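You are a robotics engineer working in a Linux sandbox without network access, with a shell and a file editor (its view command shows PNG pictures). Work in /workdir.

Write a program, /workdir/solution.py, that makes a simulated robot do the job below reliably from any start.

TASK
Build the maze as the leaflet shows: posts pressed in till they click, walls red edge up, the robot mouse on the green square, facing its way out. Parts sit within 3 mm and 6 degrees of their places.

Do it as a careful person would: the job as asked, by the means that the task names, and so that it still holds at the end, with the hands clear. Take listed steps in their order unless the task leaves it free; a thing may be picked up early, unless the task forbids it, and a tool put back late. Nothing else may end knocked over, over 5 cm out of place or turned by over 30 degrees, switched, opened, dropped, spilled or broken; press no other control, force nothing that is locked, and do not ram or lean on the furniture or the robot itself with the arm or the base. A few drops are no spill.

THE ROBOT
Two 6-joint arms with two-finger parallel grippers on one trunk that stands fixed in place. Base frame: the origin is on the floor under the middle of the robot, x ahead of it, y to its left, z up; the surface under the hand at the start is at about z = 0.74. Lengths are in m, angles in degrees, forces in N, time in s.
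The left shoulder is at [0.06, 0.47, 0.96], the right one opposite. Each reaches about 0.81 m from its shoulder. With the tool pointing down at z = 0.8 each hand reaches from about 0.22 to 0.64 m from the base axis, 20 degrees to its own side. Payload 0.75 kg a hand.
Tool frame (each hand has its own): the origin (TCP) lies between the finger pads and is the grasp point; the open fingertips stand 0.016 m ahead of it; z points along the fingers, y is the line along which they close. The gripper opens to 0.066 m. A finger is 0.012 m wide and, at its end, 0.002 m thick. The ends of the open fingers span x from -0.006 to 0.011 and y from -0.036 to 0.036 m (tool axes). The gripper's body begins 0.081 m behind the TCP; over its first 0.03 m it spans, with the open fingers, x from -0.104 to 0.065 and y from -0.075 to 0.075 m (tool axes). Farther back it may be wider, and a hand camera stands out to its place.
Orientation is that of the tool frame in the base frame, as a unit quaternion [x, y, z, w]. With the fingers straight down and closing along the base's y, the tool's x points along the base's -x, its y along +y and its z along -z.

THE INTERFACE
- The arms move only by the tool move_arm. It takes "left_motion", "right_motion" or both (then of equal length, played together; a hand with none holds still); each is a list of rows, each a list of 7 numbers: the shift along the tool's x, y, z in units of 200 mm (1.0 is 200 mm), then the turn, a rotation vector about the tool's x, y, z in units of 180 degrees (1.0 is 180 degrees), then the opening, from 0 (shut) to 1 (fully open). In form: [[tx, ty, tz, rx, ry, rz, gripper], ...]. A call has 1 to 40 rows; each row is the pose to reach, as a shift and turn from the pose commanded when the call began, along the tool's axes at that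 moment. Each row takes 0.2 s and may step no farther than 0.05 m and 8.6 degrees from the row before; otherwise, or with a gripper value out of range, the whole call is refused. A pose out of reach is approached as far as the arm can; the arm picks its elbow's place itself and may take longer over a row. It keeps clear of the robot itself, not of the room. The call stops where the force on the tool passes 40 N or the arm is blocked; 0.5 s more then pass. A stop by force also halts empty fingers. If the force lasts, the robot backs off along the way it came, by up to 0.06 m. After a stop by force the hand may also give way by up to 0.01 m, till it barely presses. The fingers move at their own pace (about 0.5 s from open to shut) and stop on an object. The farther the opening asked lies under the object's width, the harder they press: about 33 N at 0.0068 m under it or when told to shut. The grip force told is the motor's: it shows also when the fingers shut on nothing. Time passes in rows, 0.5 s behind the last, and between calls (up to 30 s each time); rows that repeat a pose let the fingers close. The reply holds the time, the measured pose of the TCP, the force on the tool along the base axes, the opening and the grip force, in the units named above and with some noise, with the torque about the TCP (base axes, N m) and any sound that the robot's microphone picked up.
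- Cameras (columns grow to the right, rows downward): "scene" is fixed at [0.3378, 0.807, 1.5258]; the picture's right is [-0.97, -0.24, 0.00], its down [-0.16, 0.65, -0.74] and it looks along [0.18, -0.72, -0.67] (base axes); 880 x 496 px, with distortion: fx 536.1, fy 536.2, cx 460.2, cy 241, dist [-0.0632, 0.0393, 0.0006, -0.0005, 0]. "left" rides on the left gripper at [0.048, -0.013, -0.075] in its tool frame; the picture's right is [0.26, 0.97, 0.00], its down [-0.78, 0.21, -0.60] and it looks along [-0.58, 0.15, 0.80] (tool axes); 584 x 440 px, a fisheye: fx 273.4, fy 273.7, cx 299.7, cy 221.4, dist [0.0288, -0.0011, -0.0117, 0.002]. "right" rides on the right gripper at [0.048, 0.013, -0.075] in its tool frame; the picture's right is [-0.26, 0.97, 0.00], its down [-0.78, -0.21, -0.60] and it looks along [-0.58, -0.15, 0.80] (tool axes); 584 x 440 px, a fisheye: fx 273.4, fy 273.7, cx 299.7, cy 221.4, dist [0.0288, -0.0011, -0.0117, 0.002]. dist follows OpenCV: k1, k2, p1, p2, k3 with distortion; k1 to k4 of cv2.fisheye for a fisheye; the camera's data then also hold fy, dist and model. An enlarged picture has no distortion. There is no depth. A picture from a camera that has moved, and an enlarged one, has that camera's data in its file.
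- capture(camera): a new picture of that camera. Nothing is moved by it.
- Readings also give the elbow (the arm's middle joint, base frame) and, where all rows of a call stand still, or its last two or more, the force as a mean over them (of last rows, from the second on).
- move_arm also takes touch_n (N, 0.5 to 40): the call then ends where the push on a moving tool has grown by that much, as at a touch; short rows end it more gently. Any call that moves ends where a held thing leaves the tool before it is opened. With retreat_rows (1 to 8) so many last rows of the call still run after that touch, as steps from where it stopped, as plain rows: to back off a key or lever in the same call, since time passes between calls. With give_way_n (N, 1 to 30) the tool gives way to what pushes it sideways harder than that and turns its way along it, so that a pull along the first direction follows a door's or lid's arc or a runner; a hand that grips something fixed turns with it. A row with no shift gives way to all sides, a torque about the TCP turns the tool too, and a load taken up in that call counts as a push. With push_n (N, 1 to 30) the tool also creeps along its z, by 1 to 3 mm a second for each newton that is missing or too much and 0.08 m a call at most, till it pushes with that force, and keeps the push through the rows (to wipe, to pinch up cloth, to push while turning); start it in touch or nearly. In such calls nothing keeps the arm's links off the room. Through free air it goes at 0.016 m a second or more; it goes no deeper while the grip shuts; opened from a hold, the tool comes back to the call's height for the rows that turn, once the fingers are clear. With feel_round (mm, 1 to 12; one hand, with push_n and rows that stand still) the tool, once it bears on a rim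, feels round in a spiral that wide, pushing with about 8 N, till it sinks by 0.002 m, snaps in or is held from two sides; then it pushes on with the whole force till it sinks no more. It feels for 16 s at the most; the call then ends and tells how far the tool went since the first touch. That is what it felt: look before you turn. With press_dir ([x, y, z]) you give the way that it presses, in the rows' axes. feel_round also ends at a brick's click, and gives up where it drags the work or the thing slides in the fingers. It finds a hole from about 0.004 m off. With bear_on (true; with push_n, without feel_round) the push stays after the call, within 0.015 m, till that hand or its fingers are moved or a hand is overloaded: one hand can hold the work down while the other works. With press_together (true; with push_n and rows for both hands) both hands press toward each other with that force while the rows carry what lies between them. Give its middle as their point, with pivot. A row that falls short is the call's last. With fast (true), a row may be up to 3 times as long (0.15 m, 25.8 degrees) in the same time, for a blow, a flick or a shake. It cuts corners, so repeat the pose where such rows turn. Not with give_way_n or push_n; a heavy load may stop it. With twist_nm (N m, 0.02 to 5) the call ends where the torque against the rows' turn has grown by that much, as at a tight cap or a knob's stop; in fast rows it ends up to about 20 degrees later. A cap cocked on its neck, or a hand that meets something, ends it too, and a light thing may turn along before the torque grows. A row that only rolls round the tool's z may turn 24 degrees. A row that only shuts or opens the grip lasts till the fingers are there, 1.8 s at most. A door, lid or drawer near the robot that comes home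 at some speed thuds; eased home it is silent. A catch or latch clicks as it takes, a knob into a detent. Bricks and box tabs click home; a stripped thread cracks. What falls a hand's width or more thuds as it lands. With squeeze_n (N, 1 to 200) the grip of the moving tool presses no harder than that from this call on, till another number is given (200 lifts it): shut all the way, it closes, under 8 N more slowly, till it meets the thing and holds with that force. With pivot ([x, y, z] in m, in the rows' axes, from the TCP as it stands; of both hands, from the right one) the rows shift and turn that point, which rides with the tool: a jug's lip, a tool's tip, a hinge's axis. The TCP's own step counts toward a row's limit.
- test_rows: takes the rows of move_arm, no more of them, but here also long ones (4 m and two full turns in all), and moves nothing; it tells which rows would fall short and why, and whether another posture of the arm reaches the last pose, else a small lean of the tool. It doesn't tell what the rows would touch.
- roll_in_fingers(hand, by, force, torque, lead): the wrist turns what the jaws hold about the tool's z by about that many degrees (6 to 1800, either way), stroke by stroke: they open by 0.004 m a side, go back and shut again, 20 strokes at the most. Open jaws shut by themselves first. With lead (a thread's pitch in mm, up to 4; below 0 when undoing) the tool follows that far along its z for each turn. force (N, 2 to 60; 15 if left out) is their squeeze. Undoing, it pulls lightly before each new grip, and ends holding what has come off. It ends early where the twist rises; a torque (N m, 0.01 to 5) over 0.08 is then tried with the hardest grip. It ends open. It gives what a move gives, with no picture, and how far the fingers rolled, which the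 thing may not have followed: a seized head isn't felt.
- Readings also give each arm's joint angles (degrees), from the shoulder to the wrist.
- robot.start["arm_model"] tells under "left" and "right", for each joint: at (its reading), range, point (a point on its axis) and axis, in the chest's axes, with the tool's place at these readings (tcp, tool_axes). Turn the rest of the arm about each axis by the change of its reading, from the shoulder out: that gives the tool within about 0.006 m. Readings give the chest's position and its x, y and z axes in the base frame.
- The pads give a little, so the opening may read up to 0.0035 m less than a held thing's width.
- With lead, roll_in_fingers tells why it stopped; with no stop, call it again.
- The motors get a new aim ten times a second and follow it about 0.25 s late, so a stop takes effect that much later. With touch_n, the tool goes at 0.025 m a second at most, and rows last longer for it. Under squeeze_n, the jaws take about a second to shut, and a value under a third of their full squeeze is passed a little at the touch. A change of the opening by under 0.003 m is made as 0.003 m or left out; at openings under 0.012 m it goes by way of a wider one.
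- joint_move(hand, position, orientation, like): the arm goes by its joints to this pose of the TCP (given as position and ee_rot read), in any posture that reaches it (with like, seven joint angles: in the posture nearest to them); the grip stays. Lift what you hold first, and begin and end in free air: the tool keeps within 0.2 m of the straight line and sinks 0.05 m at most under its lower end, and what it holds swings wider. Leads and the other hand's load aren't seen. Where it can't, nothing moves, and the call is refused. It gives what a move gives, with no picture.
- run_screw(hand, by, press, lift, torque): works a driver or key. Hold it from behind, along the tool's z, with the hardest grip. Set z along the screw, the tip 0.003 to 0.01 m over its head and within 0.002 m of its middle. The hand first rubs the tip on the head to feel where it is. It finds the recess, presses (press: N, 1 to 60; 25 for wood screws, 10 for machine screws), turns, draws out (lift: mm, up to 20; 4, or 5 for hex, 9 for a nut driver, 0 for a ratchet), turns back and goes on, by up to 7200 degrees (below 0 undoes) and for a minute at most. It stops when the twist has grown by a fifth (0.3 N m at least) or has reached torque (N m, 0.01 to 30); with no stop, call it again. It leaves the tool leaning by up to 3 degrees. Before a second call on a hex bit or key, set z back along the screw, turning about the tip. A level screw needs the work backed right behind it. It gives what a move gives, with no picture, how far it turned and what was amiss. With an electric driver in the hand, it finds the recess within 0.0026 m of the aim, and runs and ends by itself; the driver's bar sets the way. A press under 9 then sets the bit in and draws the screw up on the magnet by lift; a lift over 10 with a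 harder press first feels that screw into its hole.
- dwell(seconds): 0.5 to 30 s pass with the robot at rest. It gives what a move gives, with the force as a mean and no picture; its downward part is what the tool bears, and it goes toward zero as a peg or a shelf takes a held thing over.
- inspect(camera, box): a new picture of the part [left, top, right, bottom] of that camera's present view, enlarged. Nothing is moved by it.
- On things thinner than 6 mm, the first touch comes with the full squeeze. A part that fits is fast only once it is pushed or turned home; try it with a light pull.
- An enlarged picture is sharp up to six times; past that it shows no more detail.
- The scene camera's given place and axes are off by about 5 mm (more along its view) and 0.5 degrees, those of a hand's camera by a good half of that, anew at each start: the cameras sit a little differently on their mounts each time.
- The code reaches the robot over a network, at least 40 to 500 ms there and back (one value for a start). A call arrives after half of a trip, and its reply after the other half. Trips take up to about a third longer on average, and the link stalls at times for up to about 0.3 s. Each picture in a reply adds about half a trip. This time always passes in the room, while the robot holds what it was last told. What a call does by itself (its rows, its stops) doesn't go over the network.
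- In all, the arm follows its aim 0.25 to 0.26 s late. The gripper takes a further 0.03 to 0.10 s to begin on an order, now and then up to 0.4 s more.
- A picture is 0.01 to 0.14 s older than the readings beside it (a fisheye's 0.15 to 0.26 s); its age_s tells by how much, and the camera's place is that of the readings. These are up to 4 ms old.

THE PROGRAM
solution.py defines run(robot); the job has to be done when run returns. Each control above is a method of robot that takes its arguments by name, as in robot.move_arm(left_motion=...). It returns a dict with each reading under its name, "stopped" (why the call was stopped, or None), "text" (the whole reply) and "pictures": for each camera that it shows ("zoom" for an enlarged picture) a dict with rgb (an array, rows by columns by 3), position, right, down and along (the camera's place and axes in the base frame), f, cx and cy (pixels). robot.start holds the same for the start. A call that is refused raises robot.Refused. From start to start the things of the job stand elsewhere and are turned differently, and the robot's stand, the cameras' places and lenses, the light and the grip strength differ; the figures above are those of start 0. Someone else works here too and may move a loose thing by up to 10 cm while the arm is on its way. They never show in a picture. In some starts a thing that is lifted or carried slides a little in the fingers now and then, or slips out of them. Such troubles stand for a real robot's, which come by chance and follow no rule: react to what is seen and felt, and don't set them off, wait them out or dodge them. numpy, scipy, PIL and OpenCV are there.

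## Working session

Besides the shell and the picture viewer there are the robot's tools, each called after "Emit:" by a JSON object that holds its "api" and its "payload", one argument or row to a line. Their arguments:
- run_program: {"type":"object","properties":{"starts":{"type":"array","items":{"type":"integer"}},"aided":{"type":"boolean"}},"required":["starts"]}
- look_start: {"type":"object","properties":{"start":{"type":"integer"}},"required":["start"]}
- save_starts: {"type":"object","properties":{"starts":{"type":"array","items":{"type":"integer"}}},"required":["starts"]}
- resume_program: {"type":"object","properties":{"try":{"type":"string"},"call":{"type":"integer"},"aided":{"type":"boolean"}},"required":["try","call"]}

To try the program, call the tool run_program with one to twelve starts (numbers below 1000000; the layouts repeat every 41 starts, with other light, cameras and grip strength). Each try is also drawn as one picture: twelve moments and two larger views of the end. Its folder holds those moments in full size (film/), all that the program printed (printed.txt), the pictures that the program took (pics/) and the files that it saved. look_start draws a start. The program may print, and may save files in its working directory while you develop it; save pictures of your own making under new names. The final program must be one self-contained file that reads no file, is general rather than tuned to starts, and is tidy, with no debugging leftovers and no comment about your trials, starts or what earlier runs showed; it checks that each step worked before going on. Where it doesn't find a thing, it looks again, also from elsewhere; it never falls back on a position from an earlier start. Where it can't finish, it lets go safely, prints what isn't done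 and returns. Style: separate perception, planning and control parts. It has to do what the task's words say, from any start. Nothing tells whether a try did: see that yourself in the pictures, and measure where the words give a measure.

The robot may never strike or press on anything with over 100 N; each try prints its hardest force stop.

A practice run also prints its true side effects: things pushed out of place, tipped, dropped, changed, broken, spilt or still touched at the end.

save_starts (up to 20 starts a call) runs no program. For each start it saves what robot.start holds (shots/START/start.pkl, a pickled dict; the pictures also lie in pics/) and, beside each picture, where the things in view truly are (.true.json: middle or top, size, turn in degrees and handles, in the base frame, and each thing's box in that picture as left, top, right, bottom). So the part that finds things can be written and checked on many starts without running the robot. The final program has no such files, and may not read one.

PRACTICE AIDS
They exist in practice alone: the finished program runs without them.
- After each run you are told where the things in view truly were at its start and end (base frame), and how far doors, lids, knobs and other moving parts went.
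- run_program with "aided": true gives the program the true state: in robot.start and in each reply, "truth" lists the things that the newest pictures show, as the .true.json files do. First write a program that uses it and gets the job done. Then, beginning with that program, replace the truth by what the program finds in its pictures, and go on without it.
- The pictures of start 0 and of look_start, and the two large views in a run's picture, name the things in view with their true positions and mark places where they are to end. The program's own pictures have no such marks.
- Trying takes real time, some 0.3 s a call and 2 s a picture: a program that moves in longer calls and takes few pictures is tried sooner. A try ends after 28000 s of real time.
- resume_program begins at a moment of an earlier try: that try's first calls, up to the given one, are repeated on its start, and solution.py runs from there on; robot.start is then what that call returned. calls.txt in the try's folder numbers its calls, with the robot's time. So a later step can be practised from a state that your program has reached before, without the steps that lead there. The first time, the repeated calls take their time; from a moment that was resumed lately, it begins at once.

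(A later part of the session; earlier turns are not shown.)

```bash
cd /workdir; cat src/60_job.py
```

```text
# ----------------------------------------------------------------------------
# The job
# ----------------------------------------------------------------------------

# Stances of the left hand, as position, heading and lean: high over the table
# in the base frame, and then all around the board.
TABLE_HEIGHT = 0.74
OVERVIEWS = [((.44, .15, 1.0), -45, 25), ((.46, .08, 1.02), -20, 10), ((.38, .2, 1.0), -10, 35),
             ((.48, .25, 1.0), -80, 30)]
CALIBRATION_STANCES = [((-.12, .12, .16), -40, 10), ((-.1, .1, .13), -5, 20), ((-.08, .1, .13), -80, 25),
                       ((-.08, .05, .12), -85, 50), ((-.04, .04, .12), -40, 50), ((-.04, .1, .12), 0, 45),
                       ((-.12, .1, .11), -20, -10), ((-.06, .14, .12), -110, 10), ((-.1, .05, .11), -45, 25)]
LOOKOUTS = [(0, 0.3), (0.15, 0.32), (0.15, -0.29), (0, -0.29), (-0.16, -0.27), (-0.16, 0.3), (-0.22, 0), (0, 0),
            (0.05, 0.45), (0.05, -0.45), (0.08, 0.11), (0.08, -0.11), (-0.08, 0.11), (-0.08, -0.11)]
CLEARING = np.array([-0.21, 0, TABLE])


class Step:
    """One part's place in the leaflet, and the part that fills it."""

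    def __init__(self, kind, where, place):
        self.kind, self.place, self.name = kind, place, f"{kind.name} {where}"
        self.part, self.route, self.done = None, None, False
        self.tries, self.drags = 0, 0

    def met(self, T, slack=0.0):
        """Whether a part at T sits in this place; a post may still want pressing, a hole sets its turn."""
        gap = gap6(T, self.kind.like(self.place.pose, T))
        level = abs(gap[2]) < (3.5 * MM if self.kind is POST else 2 * MM) + slack
        turn = tilt_of(T) / 1.5 if self.kind.pegged else np.linalg.norm(gap[3:])
        return level and np.linalg.norm(gap[:2]) < 1.8 * MM + slack and turn < 3.5 * DEG + slack * DEG / MM


def leaflet():
    return ([Step(POST, f"at {point}", hole(grid(*point), POST)) for point in POST_HOLES]
            + [Step(WALL, f"from {a} to {b}", slots(wall_place(a, b))) for a, b in WALL_LINES]
            + [Step(BEACON, "on the gold square", hole(grid(*GOLD_CELL), BEACON)),
               Step(MOUSE, "on the green square", Place(pose(grid(*GREEN_CELL) - 0.5 * MM * EX)))])


class Builder:
    """Carries out the leaflet's steps and checks each of them."""

    def __init__(self, robot):
        self.robot, self.scene, self.steps = robot, Scene(), leaflet()
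        self.hands = left, right = [Hand(robot, name) for name in ("left", "right")]
        left.other, right.other = right, left
        self.meetings = meeting_poses([(-0.16, 0, 0.1)])

    # Getting ready

    def prepare(self):
        for hand in self.hands:
            hand.jump(hand.chain.forward(hand.home)[0])
        for hand in self.hands:
            self.find_bearings(hand)
            self.calibrate(hand)
            self.park(hand)
        self.scene.fixtures.append(box((-400, 215), (-700, 700), (0, 855)).at(self.hands[0].model.base))

    def find_bearings(self, hand):
        """Look for the board from high above the table."""
        for stance in OVERVIEWS:
            hand.travel([hand.solve(hand.stance(*stance))[0]], rest=3)
            view = hand.picture()
            fit = find_board(view, TABLE_HEIGHT)
            trace('first', fit and (fit.agree, fit.seen))  # dbg
            if fit:
                base = upright((0, 0, 0), yaw_of(fit.pose @ inv(view.told)))
                base[:3, 3] = fit.pose[:3, 3] - (base @ view.told)[:3, 3]
                hand.model.restart(base)
                hand.model.add(hand.q, fit)
                return
        raise Trouble(f"the {hand.name} hand's camera does not find the maze base")

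    def calibrate(self, hand):
        """Learn the arm's errors by looking at the board from many sides."""
        for stance in 2 * CALIBRATION_STANCES:
            self.go(hand, hand.solve(hand.stance(*stance))[0], rest=3)
            whole, fit = hand.picture(), None
            for whole.pose in scattered(whole.pose, np.repeat([3 * MM, 1 * DEG], 3), 5):
                fit = better(fit, register([whole], RIM_SOLIDS, 0.02, 0.1, (16, 10, 6, 3)))
            middle = hand.picture(apply(hand.tool, PINCH))
            whole.pose = middle.pose = fit.pose
            fit = register([whole, middle], RIM_SOLIDS, 0.02, 0.1, (4, 3))
            trace('cal', fit.agree, fit.seen, gap6(fit.pose, hand.model.camera(hand.q))[:3] / MM)  # dbg
            if fit.convinces(0.6, 150):
                hand.model.add(hand.q, fit)
            if len(hand.model.sightings) > len(CALIBRATION_STANCES):
                m = hand.model; trace('calib', m.offsets / DEG, m.values[6:9] / MM, m.values[9:12] / DEG, log6(inv(m.base))[:3] / MM, log6(inv(m.base))[3:] / DEG)  # dbg
                return
        raise Trouble(f"the {hand.name} hand's camera does not see the maze base well enough")

    # Moving about

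    def load(self, hand):
        return next((part for part in self.scene.parts if part.hand is hand), None)

    def obstacles(self, hand):
        other = hand.other
        near = other.shape.solids(other.tool, other.opening) if other.model.sightings else []
        return self.scene.solids(self.load(hand)) + near

    def way(self, hand, q):
        part = self.load(hand)
        return way_there(hand, q, self.obstacles(hand), apply(part.held, part.kind.points) if part else None)

    def go(self, hand, q, rest=0):
        hand.travel(self.way(hand, q), rest=rest)

    def reach(self, hand, tool, rest=0):
        """Go to a pose, ending with an onward move."""
        q = hand.model.inverse(tool[None])[0]
        if not np.isfinite(q).all():
            raise Trouble(f"the {hand.name} hand does not reach so far")
        q = np.clip(q, hand.low, hand.high)
        hand.travel(self.way(hand, q - ONWARD) + [q], 0.025 if self.load(hand) else 0.04, rest)

    def hover(self, hand, tool, height, rest=3):
        """Go to where the way down to a pose begins."""
        inward = -(3 * MM + SLANT * height) * hand.bearings(tool[:3, 3])[0]
        self.reach(hand, pose(inward) @ raised(tool, height), rest)

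    def park(self, hand):
        if np.abs(hand.q - hand.home).max() > 10 * DEG:
            self.go(hand, hand.home)

    # Looking

    def look_at(self, point, distance, earlier=()):
        """A free hand's view of the point, from another side than the earlier views."""
        eyes = [view.pose[:3, 3] for view in earlier]
        for hand in sorted(self.hands, key=lambda hand: -hand.side * point[1]):
            if not self.load(hand):
                self.park(hand.other)
                q = way_to_see(hand, point, distance, self.obstacles(hand), eyes)
                if q is not None:
                    hand.opening = FULL_OPENING
                    self.go(hand, q, rest=3)
                    view = hand.picture(point)
                    self.orient(hand, view)
                    return view
        return None

    def survey(self):
        """Look over the table until every part is accounted for, first where a lost one was last."""
        last = [tuple(part.pose[:2, 3]) for part in self.scene.missing() if part.pose is not None]
        spots = sorted(2 * last + LOOKOUTS, key=lambda spot: min((math.dist(spot, p) for p in last), default=0))
        earlier = {spot: [] for spot in spots}
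        for number, spot in enumerate(3 * spots):
            if not self.scene.missing():
                return
            point = np.r_[spot, 0.0]
            view = self.look_at(point, 0.26, earlier[spot])
            trace('survey', np.array(spot) / MM, view is not None)  # dbg
            if view:
                earlier[spot].append(view)
                placed_parts = [step.part for step in self.steps if step.done]
                self.scene.recheck(view, [part for part in self.scene.parts if last and part not in placed_parts])
                self.scene.discover(view, point)
                for part in self.scene.missing():
                    if part.pose is not None or number >= 2 * len(spots):
                        any(self.scrutinise(part, T, [view]) for T in suspects(part.kind, view, point, self.scene.solids()))
        if self.scene.missing():
            raise Hopeless(f"a {self.scene.missing()[0].kind.name} is nowhere to be seen")

    def scrutinise(self, part, T, views):
        """Look from several sides for a part near T, and note where it is.  Returns whether it is there."""
        kind, solids = part.kind, self.scene.solids(part)
        part.lose()
        while len(views) < 4:
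            view = self.look_at(apply(T, kind.middle), 0.24, views)
            if not view:
                break
            views = views + [view]
            if len(views) < 2:
                continue
            fit, sureness = pin_down(kind, views, T, solids)
            T = fit.pose
            keep('pin', ([vdump(v) for v in views], kind.name, T, [s.corners for s in solids]))  # dbg
            trace('scrutinise', kind.name, len(views), fit.agree, fit.seen, 'sure', sureness, T[:3, 3] / MM, credible(kind, fit, views, solids, 0.66), true_gap(self.robot, kind, T))  # dbg
            if credible(kind, fit, views, solids, 0.66) and (sureness > 0.3 or len(views) == 4):
                self.scene.enter(part, T)
                part.certain = True
                return True
            if not fit.convinces(0.5):
                break
        return False

    def orient(self, hand, view):
        """Correct where the hand is by the board's edges in its picture."""
        fit = register([view], self.scene.solids(), 1.5 * MM, 0.4 * DEG, (8, 5, 3))
        self.note = ('board', fit.agree, fit.seen, gap6(fit.pose, view.pose)[:3] / MM)  # dbg
        if fit.convinces(0.5, 40):
            hand.model.add(hand.q, fit)
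            view.pose = hand.model.camera(hand.q)

    def locate(self, hand, part, spread):
        """See anew where a part is that the hand is about to take."""
        kind = part.kind
        view = hand.picture(apply(part.pose, kind.middle), 140 if kind is WALL else 90)
        if part.hand:
            view.blinds += part.hand.shape.solids(inv(view.pose) @ part.hand.tool, part.hand.width)
        fit = refit_part(kind, view, part.pose, spread, self.scene.solids(part))
        keep('locate', (vdump(view), kind.name, part.pose, fit.pose))  # dbg
        trace('locate', kind.name, fit.agree, fit.seen, fit.pose[:3, 3] / MM, 'moved', gap6(fit.pose, part.pose) / [MM, MM, MM, DEG, DEG, DEG], true_gap(self.robot, kind, fit.pose))  # dbg
        if fit.convinces():
            part.pose = fit.pose
        return fit.convinces()

    def examine(self, hand, part):
        """See how the part sits in the fingers, and where the hand is over the board."""
        if hand.width < 0.5 * part.width:
            raise Trouble(f"the {part.kind.name} has slipped out of the {hand.name} hand")
        guesses, width = [part.held], hand.width + 1 * MM
        if part.kind is POST and abs(width - part.width) > 1.3 * MM:
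            guesses, part.width = rolled(part.held, width), width
            part.held = guesses[0]
        view = hand.picture((apply(hand.tool, PINCH) + apply(hand.tool @ part.held, np.zeros(3))) / 2)
        fit = held_part(part.kind, view, hand.model.mount, guesses)
        keep('held', (vdump(view), part.kind.name, hand.tool @ part.held, hand.tool @ fit.pose))  # dbg
        slip = gap6(fit.pose, part.held) / [MM, MM, MM, DEG, DEG, DEG]  # dbg
        if fit.convinces():
            part.held = fit.pose
        self.orient(hand, view)
        part.pose = hand.tool @ part.held
        trace('examine', fit.agree, fit.seen, 'slip', slip, *self.note, 'at', part.pose[:3, 3] / MM, true_gap(self.robot, part.kind, part.pose))  # dbg
        return fit.convinces()

    def check(self, hand, part):
        """See where a part that was let go has come to rest."""
        kind = part.kind
        view = hand.picture(apply(part.pose, kind.middle), 140)
        self.orient(hand, view)
        solids = self.scene.solids(part)
        fit = fit_part(kind, view, scattered(part.pose, 0.3 * RESTING, 8), RESTING, solids, 4 * MM)
        if not fit.convinces(0.8):
            fit = better(fit, refit_part(kind, view, part.pose, ASKEW, solids))
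        keep('check', (vdump(view), kind.name, part.pose, fit.pose))  # dbg
        trace('check', kind.name, fit.agree, fit.seen, fit.pose[:3, 3] / MM, 'moved', gap6(fit.pose, part.pose) / [MM, MM, MM, DEG, DEG, DEG], true_gap(self.robot, kind, fit.pose))  # dbg
        if fit.convinces(0.5) and apart(fit.pose, part.pose)[0] < 4 * MM and colour_evidence(kind, view, fit.pose, solids) > -0.12:
            part.pose, part.certain = fit.pose, False
        elif not self.scrutinise(part, part.pose, []):
            raise Trouble(f"the {kind.name} is not where it was put")

    # Handling

    def take(self, hand, part, tool, opening, grasp, width):
        """Pick up a part that stands or lies somewhere."""
        self.park(hand.other)
        hand.opening = opening
        expected, planned = part.pose, inv(part.pose) @ tool
        top = apply(part.pose, part.kind.points)[:, 2].max()
        height = top + 20 * MM + abs(tool[2, 1]) * opening / 2 - apply(tool, PINCH)[2]
        self.hover(hand, tool, height)
        if not self.locate(hand, part, RESTING):
            part.lose()
            raise Trouble(f"the {part.kind.name} is no longer there")
        if (apart(part.pose, expected) > [9 * MM, 9 * DEG]).any():
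            raise Trouble(f"the {part.kind.name} has been moved")
        tool = part.pose @ planned
        if apart(tool, hand.tool)[1] > 2.5 * DEG:
            self.hover(hand, tool, height, rest=1)
        hand.descend(PINCH, apply(tool, PINCH), 1 * MM)
        self.clasp(hand, part, grasp, width)
        hand.draw(PINCH, [5 * MM, 13 * MM] if part.kind.pegged else [10 * MM])
        hand.glide(raised(hand.tool, 35 * MM), rest=2)
        self.examine(hand, part)

    def clasp(self, hand, part, grasp, width):
        tool = hand.tool  # dbg
        hand.grip(0.0)
        trace('clasp', hand.width / MM, width / MM, hand.force, gap6(hand.tool, tool)[:3] / MM)  # dbg
        if hand.width < 0.5 * width:
            raise Trouble(f"the {hand.name} hand missed the {part.kind.name}")
        part.hand, part.held, part.width = hand, inv(grasp), width

    def put(self, hand, part, place, stop, opening):
        """Lower the part into its place and let go."""
        foot = -part.kind.peg * EZ
        end, axis = apply(stop, foot), stop[:3, 2]
        depth = place.pose[2, 3] + place.entry - stop[2, 3]
        mouth = end + depth * axis
        out, side, _ = hand.bearings(mouth)
        self.park(hand.other)
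        before, hand.clicked = part.held, False
        for aside in np.array([0, 0, 1, -1, 0, 2, -2]) * MM:
            self.hover(hand, pose(depth * axis - 3 * MM * out) @ stop @ inv(part.held), 15 * MM)
            seen = self.examine(hand, part)
            if (apart(part.held, before) > [4 * MM, 5 * DEG]).any():
                raise Trouble(f"the {part.kind.name} has slid in the fingers")
            trace(' twist', gap6(stop, part.pose)[3:] / DEG)  # dbg
            if not seen or apart(stop, part.pose)[1] > 2 * DEG:
                continue
            point = apply(part.held, foot)
            if not place.entry:
                hand.descend(point, mouth + 1 * MM * EZ, 0.6 * MM)
                break
            hand.descend(point, mouth - 3 * MM * out + aside * side + 1 * MM * EZ, 0.7 * MM)
            if hand.feel_in(point, mouth + aside * side) and hand.sink(point, end[2], 8 * MM) < 4 * MM:
                break
            hand.draw(point, np.arange(5 * MM, mouth[2] + 9 * MM - apply(hand.tool, point)[2], 7 * MM))
        else:
            raise Trouble(f"the {part.kind.name} does not go in")
        hand.grip(opening)
        trace('release')  # dbg
        part.hand, part.pose, part.clicked = None, part.kind.like(place.pose, stop), hand.clicked and part.kind is POST
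        hand.draw(PINCH, [12 * MM])
        hand.glide(raised(hand.tool, 30 * MM), rest=3)
        self.check(hand, part)

    def press(self, part, strongest):
        """Press on a part's top with the shut fingertips, harder and harder until it clicks."""
        top = apply(part.pose, HEIGHT * EZ)
        hand, tool = way_to_press(self.hands, top, self.scene.solids(part))
        self.park(hand.other)
        hand.opening, hand.clicked = 0.0, False
        self.hover(hand, tool, 15 * MM, rest=1)
        hand.descend(FINGERTIP, top + 1.5 * MM * EZ, 1 * MM)
        hand.sink(FINGERTIP, top[2] - 1.5 * MM, 3 * MM)
        q = hand.q
        trace(' touch', (apply(hand.tool, FINGERTIP) - top) / MM, hand.force)  # dbg
        for force in range(6, strongest + 1, 5):
            if hand.clicked or hand.force[2] > 32:
                break
            hand.push(FINGERTIP, -force * EZ, q)
            trace(' push', force, (apply(hand.tool, FINGERTIP) - top) / MM, hand.force, hand.clicked)  # dbg
        part.clicked = hand.clicked
        hand.push(FINGERTIP, -1 * EZ, q)
        hand.glide(raised(hand.tool, 30 * MM), rest=0 if part.clicked else 3)
        if not part.clicked:
            self.check(hand, part)

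    def drag(self, part, hand, tool, shift):
        """Pull a part that is hard to get at into the open, with the shut fingertips on its top."""
        top = apply(tool, FINGERTIP)
        trace('== DRAG', part.kind.name, top / MM, shift / MM, describe(hand, tool))  # dbg
        self.park(hand.other)
        hand.opening = 0.0
        self.hover(hand, tool, HOVER)
        self.orient(hand, hand.picture(top))
        hand.descend(FINGERTIP, top + 1.5 * MM * EZ, 1.5 * MM)
        hand.sink(FINGERTIP, top[2] - 2 * MM, 3 * MM)
        trace(' touch', (apply(hand.tool, FINGERTIP) - top) / MM, hand.force)  # dbg
        hand.glide(pose(shift) @ hand.tool, 0.006, 1, hand.lead(FINGERTIP, -4 * EZ, hand.q))
        trace(' dragged', (apply(hand.tool, FINGERTIP) - top) / MM, hand.force)  # dbg
        part.pose = pose((apply(hand.tool, FINGERTIP) - top) * [1, 1, 0]) @ part.pose
        hand.glide(raised(hand.tool, HOVER))
        part.lose()

    def hand_over(self, giver, part, T, grasp, width):
        taker = giver.other
        self.park(taker)
        self.reach(giver, T @ inv(part.held), rest=3)
        before = part.held
        if not self.examine(giver, part) or (apart(part.held, before) > [4 * MM, 5 * DEG]).any():
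            raise Trouble(f"the {part.kind.name} has slid in the fingers")
        taker.opening = width + 2 * GAP
        self.reach(taker, part.pose @ grasp @ pose(-HOVER * EZ), rest=3)
        if not self.locate(taker, part, ASKEW):
            raise Trouble(f"the {taker.name} hand does not see the {part.kind.name}")
        tool = part.pose @ grasp
        if apart(tool, taker.tool)[1] > 2.5 * DEG:
            self.reach(taker, tool @ pose(-HOVER * EZ))
        opening = part.width + 2 * GAP
        try:
            for back, across in ((25 * MM, 2 * MM), (12 * MM, 1.5 * MM), (0, 1.2 * MM)):
                taker.settle(PINCH, apply(tool, PINCH) - back * tool[:3, 2], across + 0.1 * back)
            self.clasp(taker, part, grasp, width)
            giver.grip(opening)
        finally:
            empty = part.hand.other
            empty.glide(empty.tool @ pose(-HOVER * EZ))
        self.park(giver)
        self.examine(taker, part)

    def recover(self):
        """After a trouble, note what has slipped away and lift the hands clear."""
        reply = self.robot.dwell(seconds=1)
        for hand in self.hands:
            hand.read(reply)
            part = self.load(hand)
            if part and hand.width < 0.5 * part.width:
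                part.lose()
            if apply(hand.tool, PINCH)[2] < HEIGHT + 15 * MM:
                with contextlib.suppress(Trouble):
                    hand.draw(PINCH, [6 * MM, 14 * MM])
                    hand.glide(raised(hand.tool, 40 * MM))

    def lay_down(self, hand, part):
        """Lay a part down in front of the board, just as it is held."""
        self.park(hand.other)
        points = np.vstack([apply(hand.tool @ part.held, part.kind.points), apply(hand.tool, hand.shape.points)])
        tool = pose(CLEARING + 3 * MM * EZ - points[points[:, 2].argmin()]) @ hand.tool
        self.hover(hand, tool, HOVER)
        with contextlib.suppress(Trouble):
            hand.descend(PINCH, apply(tool, PINCH), 2 * MM)
        hand.grip(min(part.width + 2 * GAP, FULL_OPENING))
        part.lose()
        hand.glide(raised(hand.tool, 60 * MM))

    def let_go(self):
        """Lay down whatever is still held and clear the hands."""
        for hand in self.hands:
            if self.load(hand):
                self.lay_down(hand, self.load(hand))
        for hand in self.hands:
            self.park(hand)

    # The leaflet's steps

    def relays(self, step):
        """Where the step's part may be set down on its way."""
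        if step.kind is POST:
            return [other.place for other in self.steps if other.kind is POST and not other.part and other is not step]
        if step.kind is BEACON:
            return []
        return [Place(upright(CLEARING, yaw * DEG)) for yaw in range(0, 360 // len(step.kind.twins), 15)]

    def seated(self, part):
        """Whether a part stands in a hole or a slot."""
        return (part.kind.pegged and tilt_of(part.pose) < 10 * DEG
                or any(step.kind is WALL is part.kind and step.met(part.pose, 4 * MM) for step in self.steps))

    def fetch(self, step):
        """Choose a part for the step, a hand and a grasp, and pick the part up."""
        kind, taken = step.kind, [other.part for other in self.steps]
        step.route = Route(self.hands, kind, step.place, self.relays(step), self.meetings, self.scene.solids(step.part))
        spares = [step.part] if step.part else [p for p in self.scene.parts if p.kind is kind and p not in taken]
        pairs = [(hand, spare) for spare in spares for hand in self.hands]
        choices = [(hand, ways_to_take(hand, kind, spare.pose, self.scene.solids(spare),
                                       (0,) if self.seated(spare) else SKEWS)) for hand, spare in pairs]
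        cost, n, k = step.route.pick(choices)
        (hand, part), options = pairs[n], choices[n][1]
        cost = options.costs[k] if np.isfinite(cost) else np.inf
        step.part, step.route.solids = part, self.scene.solids(part)
        if cost > (12 if part.certain else 40) + 6 * step.drags and not self.seated(part):
            drag_cost, *way = way_to_drag(self.hands, kind, part.pose, step.route.solids)
            if drag_cost + 3 < cost and step.drags < 6:
                step.drags += 1
                self.drag(part, *way)
                return
        if not np.isfinite(cost):
            raise Hopeless(f"no hand gets at the {kind.name}")
        part.pose = options.parts[k]
        trace('== TAKE', kind.name, part.pose[:3, 3] / MM, describe(hand, options.tools[k]), apply(kind.grasps[k], PINCH) / MM, 'skew', np.linalg.norm(gap6(options.tools[k], part.pose @ kind.grasps[k])[3:]) / DEG, 'cost', options.costs[k])  # dbg
        self.take(hand, part, options.tools[k], options.openings[k], kind.grasps[k], kind.widths[k])
        checkpoint(self, 'taken')  # dbg

    def carry(self, step):
        """Take the part that is held one leg further: to its place, a relay or the other hand."""
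        part = step.part
        hand, grasp = part.hand, inv(part.held)
        cost, place, stop, opening = step.route.put(hand, grasp, part.width)
        for depth, limit in ((1, 2 * HANDOVER_COST), (2, np.inf)):
            if cost >= limit:
                other_cost, T, new, width = step.route.handover(hand, grasp, part.width, depth, cost)
                if other_cost < cost:
                    trace('== HANDOVER', other_cost, describe(hand, T @ grasp), describe(hand.other, T @ new))  # dbg
                    self.hand_over(hand, part, T, new, width)
                    return
        if np.isfinite(cost):
            trace('== PUT', part.kind.name, 'goal' if place is step.place else 'relay', stop[:3, 3] / MM, describe(hand, stop @ grasp), 'cost', cost)  # dbg
            self.put(hand, part, place, stop, opening)
        else:
            self.lay_down(hand, part)

    def advance(self, step):
        """Do the next thing that the step needs."""
        self.survey()
        part = step.part
        if not part:
            self.fetch(step)
        elif part.hand:
            self.carry(step)
        elif part.clicked:
            # A post that has clicked stays, even if it was only set down on its way.
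            filled = min(self.steps, key=lambda other: apart(other.place.pose, part.pose)[0])
            step.part, filled.part, filled.done = None, part, True
        elif not step.met(part.pose, 0.3 * MM * step.tries):
            nearly = step.met(part.pose, 4 * MM)
            if nearly and not part.certain:
                self.scrutinise(part, part.pose, [])
            else:
                step.tries += nearly and step.tries < 3
                self.fetch(step)
        elif step.kind is POST and step.tries < 3:
            step.tries += 1
            self.press(part, 36)
        else:
            step.done = True

    def install(self, step):
        """Work at the step until it is done, with a limit to moves and to troubles."""
        troubles = 0
        for _ in range(40):
            try:
                self.advance(step)
            except Trouble as trouble:
                trace('TROUBLE', trouble)  # dbg
                print(f"{step.name}: {trouble}")
                self.recover()
                checkpoint(self, 'recovered')  # dbg
                troubles += 1
            if step.done:
                return
            if troubles > 12:
                break
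        raise Hopeless(f"the {step.name} does not get into place")

    def review(self):
        """Look the finished maze over, and undo the steps whose parts are not in place."""
        unseen = list(self.steps)
        while unseen:
            step = unseen[0]
            view = self.look_at(step.place.pose[:3, 3] + HEIGHT * EZ, 0.2)
            if not view:
                raise Hopeless(f"no hand gets a view of the {step.name}")
            for other in list(unseen):
                part, solids = other.part, self.scene.solids(other.part)
                fit = fit_part(part.kind, view, scattered(part.pose, 0.2 * RESTING, 4), RESTING, solids, 3 * MM)
                trace('review', other.name, fit.agree, fit.seen, gap6(fit.pose, other.kind.like(other.place.pose, fit.pose)) / [MM, MM, MM, DEG, DEG, DEG])  # dbg
                if credible(part.kind, fit, [view], solids, 0.62) and other.met(fit.pose, 0.9 * MM):
                    unseen.remove(other)
            if step in unseen:
                unseen.remove(step)
                step.done = self.scrutinise(step.part, step.part.pose, [view]) and step.met(step.part.pose, 0.9 * MM)

    def build(self):
        for _ in range(3):
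            for step in self.steps:
                if not step.done:
                    self.install(step)
                    checkpoint(self, 'built')  # dbg
            self.review()
            if all(step.done for step in self.steps):
                return


def run(robot):
    builder = Builder(robot)
    try:
        builder.prepare()
        checkpoint(builder, 'prepared')  # dbg
        builder.build()
    except (Trouble, Hopeless, robot.Refused) as reason:
        print(f"Giving up: {reason}")
    try:
        builder.let_go()
    except (Trouble, robot.Refused) as reason:
        print(f"The hands could not be cleared: {reason}")
    undone = [step.name for step in builder.steps if not step.done]
    print("Not done: " + ", ".join(undone) if undone else "The maze is built.")
```

```bash
cd /workdir; sed -n 575,700p runs/059_start2/trace.txt | cut -c1-220
```

```text
[511 p96]    down 5.05 [-0.86  1.57  5.88]
[512 p96]    down 1.03 [0.57 0.86 1.36]
[513 p96]    down 0.00 [ 1.08  0.88 -0.31]
[514 p96] clasp 10.80 12.00 [-6.27  9.09  2.21] [-0.49 -0.31  0.18]
[515 p96]    draw [-2.04  0.47  8.31] [-0.5 -0.8 -5.4]
[517 p97] examine 83 91 slip [ 1.27 -0.11 -0.2   0.36 -0.23  0.18] board 32 32 [ 0.31 -0.11  0.24] at [-210.24   -0.33   29.74] TRUE d [-0.2 -0.3  1.3] dyaw 0.3 tilt 2/1.6
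[517 p97] CHECKPOINT taken 517
[517 p97] == PUT wall goal [-90.  90.   0.] l lean 15 hd 1 roll 0 J2 46 J4 -14 J5 54 cost 0.02
[517 p97]   way left 110.00 0 0.80 10
[519 p98] examine 78 91 slip [ 0.05 -0.03 -0.01  0.11  0.07  0.06] board 166 172 [ 0.35 -0.35  0.56] at [-97.38  94.29  55.95] TRUE d [-0.7 -0.3  1.1] dyaw 0.6 tilt 0/0.1
[519 p98]  twist [ 0.03 -0.11  0.58]
[519 p98]    from [-5.33 -1.89 14.95]
[520 p98]    down 5.97 [-0.88 -1.88  5.88]
[521 p98]    down 1.49 [-0.54 -1.52  1.51]
[522 p98]    down 0.00 [ 0.19 -1.52  0.1 ]
[523 p98]    fix [ 0.56 -1.48 -0.4 ]
[524 p98]    fix [ 0.78 -1.4  -0.89]
[525 p98]    fix [ 1.57 -0.37 -1.49]
[526 p98]    feel [-2.  0.] [-0.36  0.12 -1.31] [-11.85   1.13   2.9 ]
[527 p98]    feel [-0.36  0.12] [-0.16  0.22 -4.29] [-11.06   1.32   1.5 ]
[528 p98]    sink [-89.72  89.81  26.53] [-7.9  8.8  1.2]
[529 p98]    sink [-89.04  89.32  18.44] [-6.8  8.4  2.1]
[530 p98]    sink [-89.28  89.52  11.44] [-5.9  6.9  4.8]
[531 p98]    sink [-89.48  89.66   2.97] [-10.2  11.1   3.8]
[532 p98]    sink [-89.47  89.66   0.17] [-9.5 10.   6.3]
[533 p98] release
[534 p98]    draw [-1.63 -0.03  9.39] [-0.3 -0.4 -4.5]
[536 p99] check wall 63 66 [-89.65  89.74  -0.06] moved [ 0.35 -0.26 -0.06 -0.05  0.09  0.38] TRUE d [-0.4  0.2  0.1] dyaw -0.4 tilt 0/0.1
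[536 p99] CHECKPOINT built 536
[536 p99] == TAKE wall [-205.91 -281.6   -12.  ] r lean 55 hd 79 roll 10 J2 30 J4 93 J5 55 [-31.   0.  31.] skew 10.00 cost 3.65
[536 p99]   way left 0.00 0 4.00 9
[537 p99]   way right 0.00 0 2.00 13
[539 p100] locate wall 73 86 [-205.79 -280.61  -12.98] moved [ 0.12  0.99 -0.98  0.1  -0.13  0.04] TRUE d [-0.2 -1.4  1. ] dyaw 0.2 tilt 0/0.2
[539 p100]    from [-8.43 -1.54 34.08]
[540 p100]    down 15.54 [-3.29 -1.77 16.91]
[541 p100]    down 6.27 [-0.29 -1.94  5.71]
[542 p100]    down 1.64 [ 0.05 -1.17  2.21]
[543 p100]    down 0.00 [ 0.67 -1.73 -0.52]
[544 p100]    fix [ 0.79 -1.7  -0.61]
[545 p100]    fix [ 1.61 -1.64 -1.29]
[546 p100]    fix [ 1.83 -1.24 -1.32]
[547 p100] clasp 11.00 12.00 [-2.15 -1.23  3.41] [-0.01  0.91  0.07]
[548 p100]    draw [-0.56 -0.05  7.32] [-1.9  1.4 -6.1]
[550 p101] examine 62 70 slip [-1.72 -0.45 -1.73  0.56 -0.03  0.97] board 10 29 [-0.04  0.05  0.36] at [-210.94 -278.93   29.3 ] TRUE d [ 0.1 -1.9  1.1] dyaw -0.5 tilt 12/11.6
[550 p101] CHECKPOINT taken 550
[550 p101] == PUT wall goal [90.    1.25 31.13] r lean 55 hd 9 roll 12 J2 65 J4 -56 J5 39 cost 9.51
[550 p101]   way right 160.00 0 2.00 22
[551 p101] TEXT move_arm stopped in row 7 (right hand): the held thing left the tool; the commanded pose is now the measured one ['stopped in row 7 (right hand): the held thing left the tool; the commanded pose is now th
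[552 p101] TROUBLE the right arm was held up: stopped in row 7 (right hand): the held thing left the tool; the commanded pose is now the measured one
[553 p101] CHECKPOINT recovered 553
[553 p101]   way right 0.00 0 4.00 7
[555 p102] survey [-186.03 -249.8 ] True
[555 p102]   way right 0.00 0 4.00 5
[557 p103] scrutinise wall 2 72 105 sure 0.73 [ -90.75 -197.94   21.03] False TRUE d [181.4 -91.9   6.5] dyaw 89.4 tilt 0/167.9
[557 p103]   way right 0.00 0 4.00 3
[559 p104] scrutinise wall 3 77 150 sure 0.73 [ -94.23 -197.94   20.7 ] False TRUE d [184.2 -91.7   6.9] dyaw 89.5 tilt 0/169.1
[559 p104]   way right 0.00 0 4.00 21
[562 p105] scrutinise wall 4 86 121 sure 1.24 [ -96.5  -196.31    7.95] False TRUE d [185.5 -85.9  19.7] dyaw -89.9 tilt 0/169.0
[562 p105]   way right 0.00 0 4.00 2
[564 p106] scrutinise wall 2 48 110 sure 0.63 [-106.91 -192.19   39.79] False TRUE d [195.9 -93.8 -11.8] dyaw 88.9 tilt 0/179.9
[564 p106]   way right 0.00 0 4.00 3
[566 p107] survey [-186.03 -249.8 ] True
[566 p107]   way right 0.00 0 4.00 8
[568 p108] survey [-160. -270.] True
[568 p108]   recheck wall 6 6
[568 p108]   recheck wall 26 31
[568 p108]   way right 0.00 0 4.00 6
[570 p109] scrutinise wall 2 82 138 sure 0.33 [-104.11 -165.57   16.29] False TRUE d [ 193.1 -101.    -3.4] dyaw 90.0 tilt 0/104.0
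[570 p109]   way right 0.00 0 4.00 21
[573 p110] scrutinise wall 3 132 203 sure 0.24 [ -93.25 -165.43   16.93] False TRUE d [ 182.2 -101.1   -4.3] dyaw 89.8 tilt 0/103.5
[573 p110]   way right 0.00 0 4.00 4
[575 p111] scrutinise wall 4 139 241 sure 0.13191923 [ -84.11 -203.16    7.66] False TRUE d [ 173.2 -102.8   -0.4] dyaw 89.8 tilt 0/87.9
[575 p111]   way right 0.00 0 4.00 4
[577 p112] scrutinise wall 2 73 144 sure 0.30 [-105.95 -167.28   22.48] False TRUE d [ 80.9 212.3  -0.7] dyaw -0.9 tilt 0/95.1
[577 p112]   way right 0.00 0 4.00 23
[580 p113] scrutinise wall 3 69 166 sure 0.21 [-102.16 -160.95    5.87] False TRUE d [ 77.2 205.7  14.4] dyaw 0.7 tilt 0/90.6
[580 p113]   way right 0.00 0 4.00 3
[582 p114] survey [ -80. -110.] True
[582 p114]   recheck wall 30 32
[582 p114]   recheck wall 64 66
[582 p114]   way right 0.00 0 4.00 4
[584 p115] scrutinise wall 2 141 155 sure 1.47 [-134.94  -44.47   -0.03] True TRUE d [90.  89.5  0. ] dyaw -0.1 tilt 0/0.1
[584 p115] == TAKE wall [-134.94  -44.47   -0.03] r lean 50 hd 80 roll -0 J2 37 J4 97 J5 34 [-31.   0.  31.] skew 10.00 cost 4.54
[584 p115]   way right 0.00 0 2.00 19
[586 p116] locate wall 56 57 [-135.09  -45.97   -0.2 ] moved [-0.15 -1.5  -0.17  0.17 -0.17  0.16] TRUE d [90.2 91.1  0.2] dyaw -0.2 tilt 0/0.3
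[586 p116]    from [-4.11 -1.13 31.9 ]
[587 p116]    down 14.45 [-2.64 -0.56 14.98]
[588 p116]    down 5.73 [-0.72 -0.42  6.17]
[589 p116]    down 1.36 [ 0.03 -0.34  1.29]
[590 p116]    down 0.00 [ 0.26 -0.07  0.9 ]
[591 p116] clasp 15.30 12.00 [-5.03 -4.57  3.63] [ 0.15 -0.1  -0.6 ]
[592 p116]    draw [-0.41  0.14  0.17] [ 10.3   9.6 -18.4]
[593 p116] TEXT move_arm stopped in row 3 (right hand): the force on the tool passed its limit at 40 N (the readings are from after the stop); the commanded pose is now the measured one ['stops so far: 1, the hardest at 
[594 p116] TEXT joint_move None ['stops so far: 1, the hardest at 40 N']
[594 p116] TROUBLE the right arm was held up: stopped in row 3 (right hand): the force on the tool passed its limit at 40 N (the readings are from after the stop); the commanded pose is now the measured one
[595 p116] TEXT dwell None ['stops so far: 1, the hardest at 40 N']
[596 p116] TEXT move_arm None ['stops so far: 1, the hardest at 40 N']
[596 p116]    draw [-0.11  0.06  0.02] [ 11.8  11.4 -19.7]
[597 p116] TEXT move_arm None ['stops so far: 1, the hardest at 40 N']
[597 p116]    draw [-0.12 -0.11  0.15] [ 16.1  17.8 -26.6]
[598 p116] TEXT move_arm stopped in row 3 (right hand): the force on the tool passed its limit at 40 N (the readings are from after the stop); the commanded pose is now the measured one ['stops so far: 2, the hardest at 
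[599 p116] TEXT joint_move None ['stops so far: 2, the hardest at 40 N']
[599 p116] CHECKPOINT recovered 599
[599 p116] == PUT wall goal [90.    1.25 31.13] r lean 50 hd 10 roll 12 J2 66 J4 -44 J5 41 cost 10.16
[599 p116]   way right 200.00 1 -4.21 18
[600 p116] TEXT move_arm stopped in row 3 (right hand): the force on the tool passed its limit at 40 N (the readings are from after the stop); the commanded pose is now the measured one ['stops so far: 3, the hardest at 
[601 p116] TEXT joint_move None ['stops so far: 3, the hardest at 40 N']
[601 p116] TROUBLE the right arm was held up: stopped in row 3 (right hand): the force on the tool passed its limit at 40 N (the readings are from after the stop); the commanded pose is now the measured one
[602 p116] TEXT dwell None ['stops so far: 3, the hardest at 40 N']
[603 p116] TEXT move_arm None ['stops so far: 3, the hardest at 40 N']
[603 p116]    draw [-0.09  0.06 -0.01] [  8.8   8.6 -18.1]
[604 p116] TEXT move_arm None ['stops so far: 3, the hardest at 40 N']
[604 p116]    draw [-0.35  0.16  0.16] [ 12.8  17.  -26.9]
[605 p116] TEXT move_arm stopped in row 3 (right hand): the force on the tool passed its limit at 40 N (the readings are from after the stop); the commanded pose is now the measured one ['stops so far: 4, the hardest at 
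[606 p116] TEXT joint_move None ['stops so far: 4, the hardest at 40 N']
[606 p116] CHECKPOINT recovered 606
[606 p116] == PUT wall goal [90.    1.25 31.13] r lean 50 hd 10 roll 12 J2 66 J4 -44 J5 41 cost 11.16
[606 p116]   way right 200.00 1 -4.25 17
[607 p116] TEXT move_arm stopped in row 3 (right hand): the force on the tool passed its limit at 40 N (the readings are from after the stop); the commanded pose is now the measured one ['stops so far: 5, the hardest at 
[608 p116] TEXT joint_move None ['stops so far: 5, the hardest at 40 N']
[608 p116] TROUBLE the right arm was held up: stopped in row 3 (right hand): the force on the tool passed its limit at 40 N (the readings are from after the stop); the commanded pose is now the measured one
[609 p116] TEXT dwell None ['stops so far: 5, the hardest at 40 N']
[610 p116] TEXT move_arm None ['stops so far: 5, the hardest at 40 N']
[610 p116]    draw [-0.31  0.11  0.6 ] [  6.2  10.8 -20. ]
[611 p116] TEXT move_arm stopped in row 1 (right hand): the force on the tool passed its limit at 48 N (the readings are from after the stop); the commanded pose is now the measured one ['stops so far: 6, the hardest at 
[612 p116] TEXT joint_move None ['stops so far: 6, the hardest at 48 N']
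```

```bash
cd /workdir; cat src/25_finders.py
```

```text
# How far a part may be from where it is expected, as shift and turn.
RESTING = np.array([5 * MM, 5 * MM, 1.5 * MM, 0.4 * DEG, 0.4 * DEG, 6 * DEG])
HELD = np.array([4 * MM, 1 * MM, 4 * MM, 2 * DEG, 10 * DEG, 2 * DEG])
ASKEW = np.repeat([3 * MM, 3 * DEG], 3)
TUMBLED = np.repeat([6 * MM, 10 * DEG], 3)


def fit_part(kind, view, starts, spread, solids, reach, others=()):
    """The best fit of a part from several starting poses, searching reach metres around."""
    def model(T, eye):
        return kind.edges(apply(inv(T), eye)), placed(T, kind.solids) + solids

    eye, middle = view.pose[:3, 3], apply(starts[0], kind.middle)
    between = np.linspace(eye, middle, 30)
    solids = [solid for solid in solids if solid.heights(between).max(1).min() < 60 * MM]
    scale = view.lens.focal[0] / np.linalg.norm(eye - middle)
    reaches = [int(np.clip(share * reach * scale, 3, 24)) for share in (1, 0.5, 0.25, 0.1)]
    best = None
    for start in starts:
        best = better(best, fit_edges([view, *others], start, model, spread, reaches))
        if best.convinces(0.85):
            break
    return best


def refit_part(kind, view, expected, spread, solids, pinch=None):
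    """Fit a part near where it is expected, and search wider while the fit is poor.

    A fit from a wider search has to be clearly better, and to lie between the fingers if they pinch it.
    """
    about = pose(apply(expected, kind.middle) if pinch is None else pinch)
    searches = [[T @ inv(about) @ expected for T in scattered(about, size * spread, count)]
                for size, count in ((0.3, 8), (1, 24), (2.5, 60))]
    axes = [axis for axis in expected[:3, :3].T if np.linalg.norm(axis * spread[:3]) > 0.7 * spread[:3].max()]
    searches.append([pose(way * shift * axis) @ expected for shift in np.arange(5, 41, 5) * MM
                     for way in (1, -1) for axis in axes])
    best = None
    for starts in searches:
        fit = fit_part(kind, view, starts, spread, solids, 4 * MM)
        held = pinch is None or kind.hull.at(fit.pose).heights(pinch).max() < 2 * MM
        if not best or held and fit.score > best.score * (1.05 + apart(fit.pose, best.pose)[0] / (100 * MM)):
            best = fit
        if best.convinces(0.8):
            break
    return best


def held_part(kind, view, mount, guesses):
    """The pose of a part in the tool frame: it may have slid or swung between the pads."""
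    camera, view.pose = view.pose, mount
    fit = better(*(refit_part(kind, view, guess, HELD, [], PINCH) for guess in guesses))
    view.pose = camera
    return fit


def rolled(held, width):
    """The poses of a post in the tool frame if it has rolled till it is so wide between the pads."""
    flat = wrap(np.arctan2(held[1, 1], held[1, 0]), 90 * DEG)
    turn = max(np.arcsin(min(width / (19.8 * MM), 1)) - 45 * DEG, 0)
    return [held @ upright((0, 0, 0), flat + way * turn) for way in (1, -1)]


def standing_parts(kind, count, view, centre, solids):
    """Poses of upright parts of a kind around the centre that the solids do not account for."""
    yaws = np.arange(0, 360 // len(kind.twins), 5 if kind is WALL else 15) * DEG
    mark = kind.pattern[0][1].mean(0)
    centre = np.r_[centre[:2], 0.0 if kind.pegged else TABLE]
    pattern = [(colour, points - mark * [1, 1, 0]) for colour, points in kind.pattern]
    poses, failures = [], 0
    for match in colour_matches(view, centre, 0.25, 1.5 * MM, pattern, yaws):
        spot = apply(match, mark[2] * EZ)
        behind = spot + 12 * MM * unit(spot - view.pose[:3, 3])
        if view.covered(behind[None], solids)[0] or distances(spot[None], solids, 10 * MM)[0] < 5 * MM:
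            continue
        turns = [0] if kind is WALL else yaws
        starts = [T @ upright((0, 0, 0), turn) @ pose(-mark * [1, 1, 0])
                  for T in scattered(match, RESTING * [1, 1, 0, 0, 0, 0], max(24 // len(turns), 5)) for turn in turns]
        fit = fit_part(kind, view, starts, RESTING, solids, 5 * MM)
        fit = fit_part(kind, view, scattered(fit.pose, 0.3 * RESTING, 4), RESTING, solids, 3 * MM)
        keep('spot', (kind.name, fit.pose, fit.agree, fit.seen, shows(view, kind.pattern, fit.pose)))  # dbg
        if fit.convinces(0.72, 55) and shows(view, kind.pattern, fit.pose) > 0.25:
            poses.append(upright(np.r_[fit.pose[:2, 3], centre[2]], yaw_of(fit.pose)))
            solids = solids + placed(poses[-1], kind.solids)
            trace('  spot', kind.name, fit.pose[:3, 3] / MM, yaw_of(fit.pose) / DEG, fit.agree, fit.seen)  # dbg
        else:
            failures += 1
        if failures > 4 or len(poses) == count:
            break
    return poses


class Outlines:
    """A kind's edges as they look from every side, for finding a part that lies anyhow.

    They are matched against small maps of the picture, one for each direction of an edge.
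    """

    CELL, SIZE, MARGIN, WAYS, SAMPLES = 2 * MM, 96, 24, 8, 48
    FULL, UNKNOWN = 5, 2

    def __init__(self, kind):
        self.kind, turns, cells, weights = kind, [], [], []
        sector = 2 * np.pi / len(kind.twins)
        for up in np.arange(-84, 90, 12) * DEG:
            for around in np.linspace(0, sector, 1 + int(sector * np.cos(up) / (12 * DEG)), endpoint=False):
                axes = facing(-np.r_[np.cos(up) * np.cos(around), np.cos(up) * np.sin(around), np.sin(up)])
                places, angles, length = self._sketch(axes)
                for spin in np.arange(0, 360, 10) * DEG:
                    x, y = (np.round(places @ rot(spin * EZ)[:2, :2].T / self.CELL).astype(int) + self.MARGIN).T
                    way = np.round((angles + spin) / np.pi * self.WAYS).astype(int) % self.WAYS
                    turns.append(rot(spin * EZ) @ axes.T)
                    cells.append((way * self.SIZE + y) * self.SIZE + x)
                    weights.append(length ** 0.3)
        self.turns, self.cells, self.weights = np.array(turns), np.array(cells), np.array(weights)

    def _sketch(self, axes, distance=0.26):
        """Evenly spread samples of the edges seen along the axes' z, and how long those edges are."""
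        eye = self.kind.middle - distance * axes[:, 2]
        edges = self.kind.edges(eye)
        edges = moved(inv(pose(eye, axes)), edges[~hidden(edges[:, :3], eye, self.kind.solids)])
        edges = edges[np.abs(edges[:, 5]) < 0.93]
        places, angles = distance * edges[:, :2] / edges[:, 2:3], np.arctan2(edges[:, 4], edges[:, 3])
        keys = np.round(np.c_[places / (4 * MM), angles % np.pi / (45 * DEG)])
        index = np.sort(np.unique(keys, axis=0, return_index=True)[1])
        chosen = index[np.linspace(0, len(index) - 1, self.SAMPLES).astype(int)]
        return places[chosen], angles[chosen], len(index)

    def _maps(self, view, tile, solids):
        """How well the picture, laid on the tile, shows an edge of each direction near each cell."""
        offsets = (np.arange(3 * self.SIZE) - 1 - 1.5 * self.SIZE) * self.CELL / 3
        points = apply(tile, np.stack(np.meshgrid(offsets, offsets, [0.0]), -1).reshape(-1, 3))
        uv, inside = view.pixels(points)
        image = cv2.GaussianBlur(view.sample(uv.reshape(len(offsets), -1, 2)), (0, 0), 0.7)
        gx, gy = (cv2.Sobel(image, -1, *order, scale=0.25) for order in ((1, 0), (0, 1)))
        behind = points.reshape(len(offsets), -1, 3)[1::3, 1::3].reshape(-1, 3)
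        behind = behind + 0.4 * (behind - view.pose[:3, 3])
        known = view.covered(behind, solids).reshape(self.SIZE, -1) | ~inside.reshape(len(offsets), -1)[1::3, 1::3]
        known = cv2.dilate(known.astype(np.uint8), np.ones((3, 3)))
        fresh = cv2.resize(1 - known, image.shape[:2], interpolation=cv2.INTER_NEAREST)
        strength, maps = np.sqrt((gx ** 2 + gy ** 2).sum(2)) + 1e-3, []
        for angle in np.arange(self.WAYS) * np.pi / self.WAYS:
            across = np.linalg.norm(gy * np.cos(angle) - gx * np.sin(angle), axis=2)
            answer = fresh * np.tanh(np.maximum(across - 4, 0) / 20) * (across / strength) ** 8
            answer = np.round(self.FULL * cv2.dilate(answer, np.ones((7, 7)))[1::3, 1::3])
            maps.append(np.maximum(answer, self.UNKNOWN * known))
        return np.array(maps, np.uint8)

    def matches(self, view, point, solids):
        """The best poses of a part near the point, with their scores."""
        tile = pose(point, facing(point - view.pose[:3, 3]))
        maps, span = self._maps(view, tile, solids), self.SIZE - 2 * self.MARGIN
        if (maps > self.UNKNOWN).any(0).sum() < 150:
            return []
        windows = np.lib.stride_tricks.sliding_window_view(np.append(maps, maps[0]), span * self.SIZE)
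        sums = np.array([windows[cells].sum(0, np.uint8).reshape(span, -1)[:, :span] for cells in self.cells])
        sums = sums.reshape(len(sums), -1)
        scores = (sums.max(1) / self.SAMPLES - self.UNKNOWN) * self.weights
        result = []
        for n in scores.argsort()[::-1][:60]:
            y, x = (np.array(divmod(sums[n].argmax(), span)) - span / 2) * self.CELL
            result.append((scores[n], tile @ pose((x, y, 0), self.turns[n]) @ pose(-self.kind.middle)))
        return result


outlines = functools.lru_cache(maxsize=None)(Outlines)


def on_board(T):
    return (np.abs(T[:2, 3]) < [141 * MM, 186 * MM]).all()


def floor_under(points, solids):
    """The height of the table, the racks or the maze floor at the points."""
    return np.where(distances(points * [1, 1, 0] - 3 * MM * EZ, solids, 1 * MM) < 0, 0.0, TABLE)


def grounded(kind, T, eye, solids):
    """The pose moved along the line of sight until the part touches the floor or sits in a hole."""
    points, ray = apply(T, kind.points), apply(T, kind.middle) - eye
    height = points[:, 2].min() - floor_under(points.mean(0, keepdims=True), solids)[0]
    if kind.pegged and tilt_of(T) < 10 * DEG:
        height = T[2, 3]
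    return pose(-ray * height / ray[2]) @ T


def levelled(kind, T):
    """The pose with its most level side made quite level."""
    normal = max((T @ kind.twins)[:, :3, :3].transpose(0, 2, 1).reshape(-1, 3), key=lambda axis: abs(axis[2]))
    lean = np.cross(normal * np.sign(normal[2]), EZ)
    return turned_about(T, apply(T, kind.middle), unit(lean) * np.arcsin(np.linalg.norm(lean)))


def colour_evidence(kind, view, T, solids):
    """Above zero where the view shows the part's colour as it should, below where it does not."""
    colour, points = kind.pattern[0]
    rise = unit(apply(inv(T), view.pose[:3, 3]) - points.mean(0))[2]
    points = apply(T, points)
    uv, inside = view.pixels(points)
    inside &= ~view.covered(points, solids)
    if rise < kind.glimpse or inside.mean() < 0.3:
        return 0.0
    return tint(view.sample(uv[None, inside]), colour).mean() - 0.2


def fallen_parts(kind, view, centre, solids):
    """Fits of what may be a part that lies anyhow around the centre."""
    eye, standing = view.pose[:3, 3], [solid for solid in solids if solid.high[2] > 1 * MM]
    offsets = range(-160, 161, 80)
    tiles = np.array([(x, y, 5) for x in offsets for y in offsets]) * MM + centre * [1, 1, 0]
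    tiles = tiles[view.pixels(tiles)[1] & (np.linalg.norm(tiles - eye, axis=1) < 1.7 * eye[2])]
    matches = [match for tile in tiles for match in outlines(kind).matches(view, tile, standing)]
    starts = []
    for _, T in sorted(matches, key=lambda match: -match[0]):
        T = grounded(kind, T, eye, solids)
        near = [other for other in starts if kind.between(T, other) < 15 * MM]
        fresh = all(apart(kind.like(T, other), other)[1] > 20 * DEG for other in near)
        if fresh and len(starts) < 40 and len(near) < 14:
            starts.append(T)
    starts += [grounded(kind, levelled(kind, T), eye, solids) for T in starts]
    fits = ranked(fit_part(kind, view, [T], TUMBLED, solids, 7 * MM) for T in starts)[:14]
    return [fit_part(kind, view, scattered(fit.pose, 0.4 * TUMBLED, 8), TUMBLED, solids, 4 * MM) for fit in fits]


def credible(kind, fit, views, solids, share):
    """Whether a fit is good, shows no wrong colour and rests on something without sinking in."""
    gaps = distances(apply(fit.pose, kind.points), solids, 20 * MM)
    sunk = 2 * MM + kind.peg * (tilt_of(fit.pose) < 15 * DEG)
    evidence = sum(colour_evidence(kind, view, fit.pose, solids) for view in views)
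    return (fit.convinces(share - 0.12 * bool(kind.contours), 40) and evidence > -0.12
            and -sunk - 8 * MM / len(views) < gaps.min() < 12 * MM / len(views))


def suspects(kind, view, centre, solids):
    """The two likeliest poses of a part that was lost near the centre."""
    poses = standing_parts(kind, 1, view, centre, solids)
    for fit in ranked(fallen_parts(kind, view, centre, solids)):
        if credible(kind, fit, [view], solids, 0.64) and all(kind.between(fit.pose, T) > 25 * MM for T in poses):
            poses.append(fit.pose)
    return poses[:2]


def pin_down(kind, views, T, solids):
    """The fit of a part near T to views from several sides, and how sure it is which end is up."""
    def fitted(starts, spread):
        fit = fit_part(kind, views[-1], starts, spread, solids, 7 * MM, views[:-1])
        return fit_part(kind, views[-1], scattered(fit.pose, 0.3 * spread, 8), spread, solids, 3 * MM, views[:-1])

    def either_end(T):
        flat = grounded(kind, levelled(kind, T), eye, solids)
        resting = fitted(scattered(flat, RESTING * [0.6, 0.6, 0, 0, 0, 1], 8), RESTING * [1, 1, 0.3, 1, 1, 1])
        leaning = fitted([T], TUMBLED)
        return resting if resting.score > 0.8 * leaning.score else leaning

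    eye = views[0].pose[:3, 3]
    ray = unit(apply(T, kind.middle) - eye)
    guesses = [T, grounded(kind, levelled(kind, T), eye, solids)]
    fit = fitted([pose(shift * MM * ray) @ guess for shift in (0, -6, 6, -12, 12, -20) for guess in guesses], TUMBLED)
    if not fit.convinces(0.75):
        fit = better(fit, fitted(scattered(fit.pose, TUMBLED, 30), TUMBLED))
    fits = [either_end(fit.pose), either_end(fit.pose @ pose(HEIGHT * EZ, rot(np.pi * EX)))]
    scores = [fit.share + sum(colour_evidence(kind, view, fit.pose, solids) for view in views) for fit in fits]
    return fits[np.argmax(scores)], np.ptp(scores)


class Part:
    """One part of the kit, as last seen; certain once it has been seen there from two sides."""

    def __init__(self, kind):
        self.kind, self.pose, self.missing, self.certain = kind, None, True, False
        self.hand, self.held, self.width = None, None, 0.0
        self.clicked = False

    def solids(self):
        if self.missing:
            return []
        return placed(self.hand.tool @ self.held if self.hand else self.pose, self.kind.solids)

    def lose(self):
        if self.hand:
            self.pose = self.hand.tool @ self.held
        self.hand, self.missing = None, True


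class Scene:
    """What is known of the table."""

    def __init__(self):
        self.parts = [Part(kind) for kind in KINDS for _ in range(kind.count)]
        leaflet = [(x + 0.45 * z, y, z) for x in (0.18, 0.3) for y in (-0.19, 0.19) for z in (TABLE, 0.26)]
        self.fixtures = RIM_SOLIDS + [box((-900, 900), (-900, 900), (-100, -12)),
                                      box((-150, 150), (-205, 205), (-12, 0)), Solid(leaflet)]

    def solids(self, without=None):
        return self.fixtures + [solid for part in self.parts if part is not without for solid in part.solids()]

    def missing(self):
        return [part for part in self.parts if part.missing]

    def enter(self, part, T):
        """Note where a part is; one that stands on its peg off the board stands in a rack."""
        if part.kind.pegged and tilt_of(T) < 5 * DEG and not on_board(T):
            self.fixtures.append(box((-28, 28), (-28, 28), (-12, 0)).at(upright(T[:3, 3] * [1, 1, 0], yaw_of(T))))
        part.pose, part.missing = T, False

    def discover(self, view, centre):
        """Take in the parts not seen before that stand in the view."""
        for kind in KINDS:
            unseen = [part for part in self.parts if part.kind is kind and part.pose is None]
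            poses = standing_parts(kind, len(unseen), view, centre, self.solids()) if unseen else []
            for part, T in zip(unseen, poses):
                self.enter(part, T)

    def recheck(self, view, parts):
        """Lose those of the parts that the view shows to be gone."""
        for part in parts:
            if not part.missing and not part.hand and view.pixels(part.pose[None, :3, 3])[1][0]:
                starts = scattered(part.pose, 0.5 * RESTING, 8)
                fit = fit_part(part.kind, view, starts, RESTING, self.solids(part), 4 * MM)
                trace('  recheck', part.kind.name, fit.agree, fit.seen)  # dbg
                if fit.seen > 60 and fit.share < 0.45:
                    part.lose()
```

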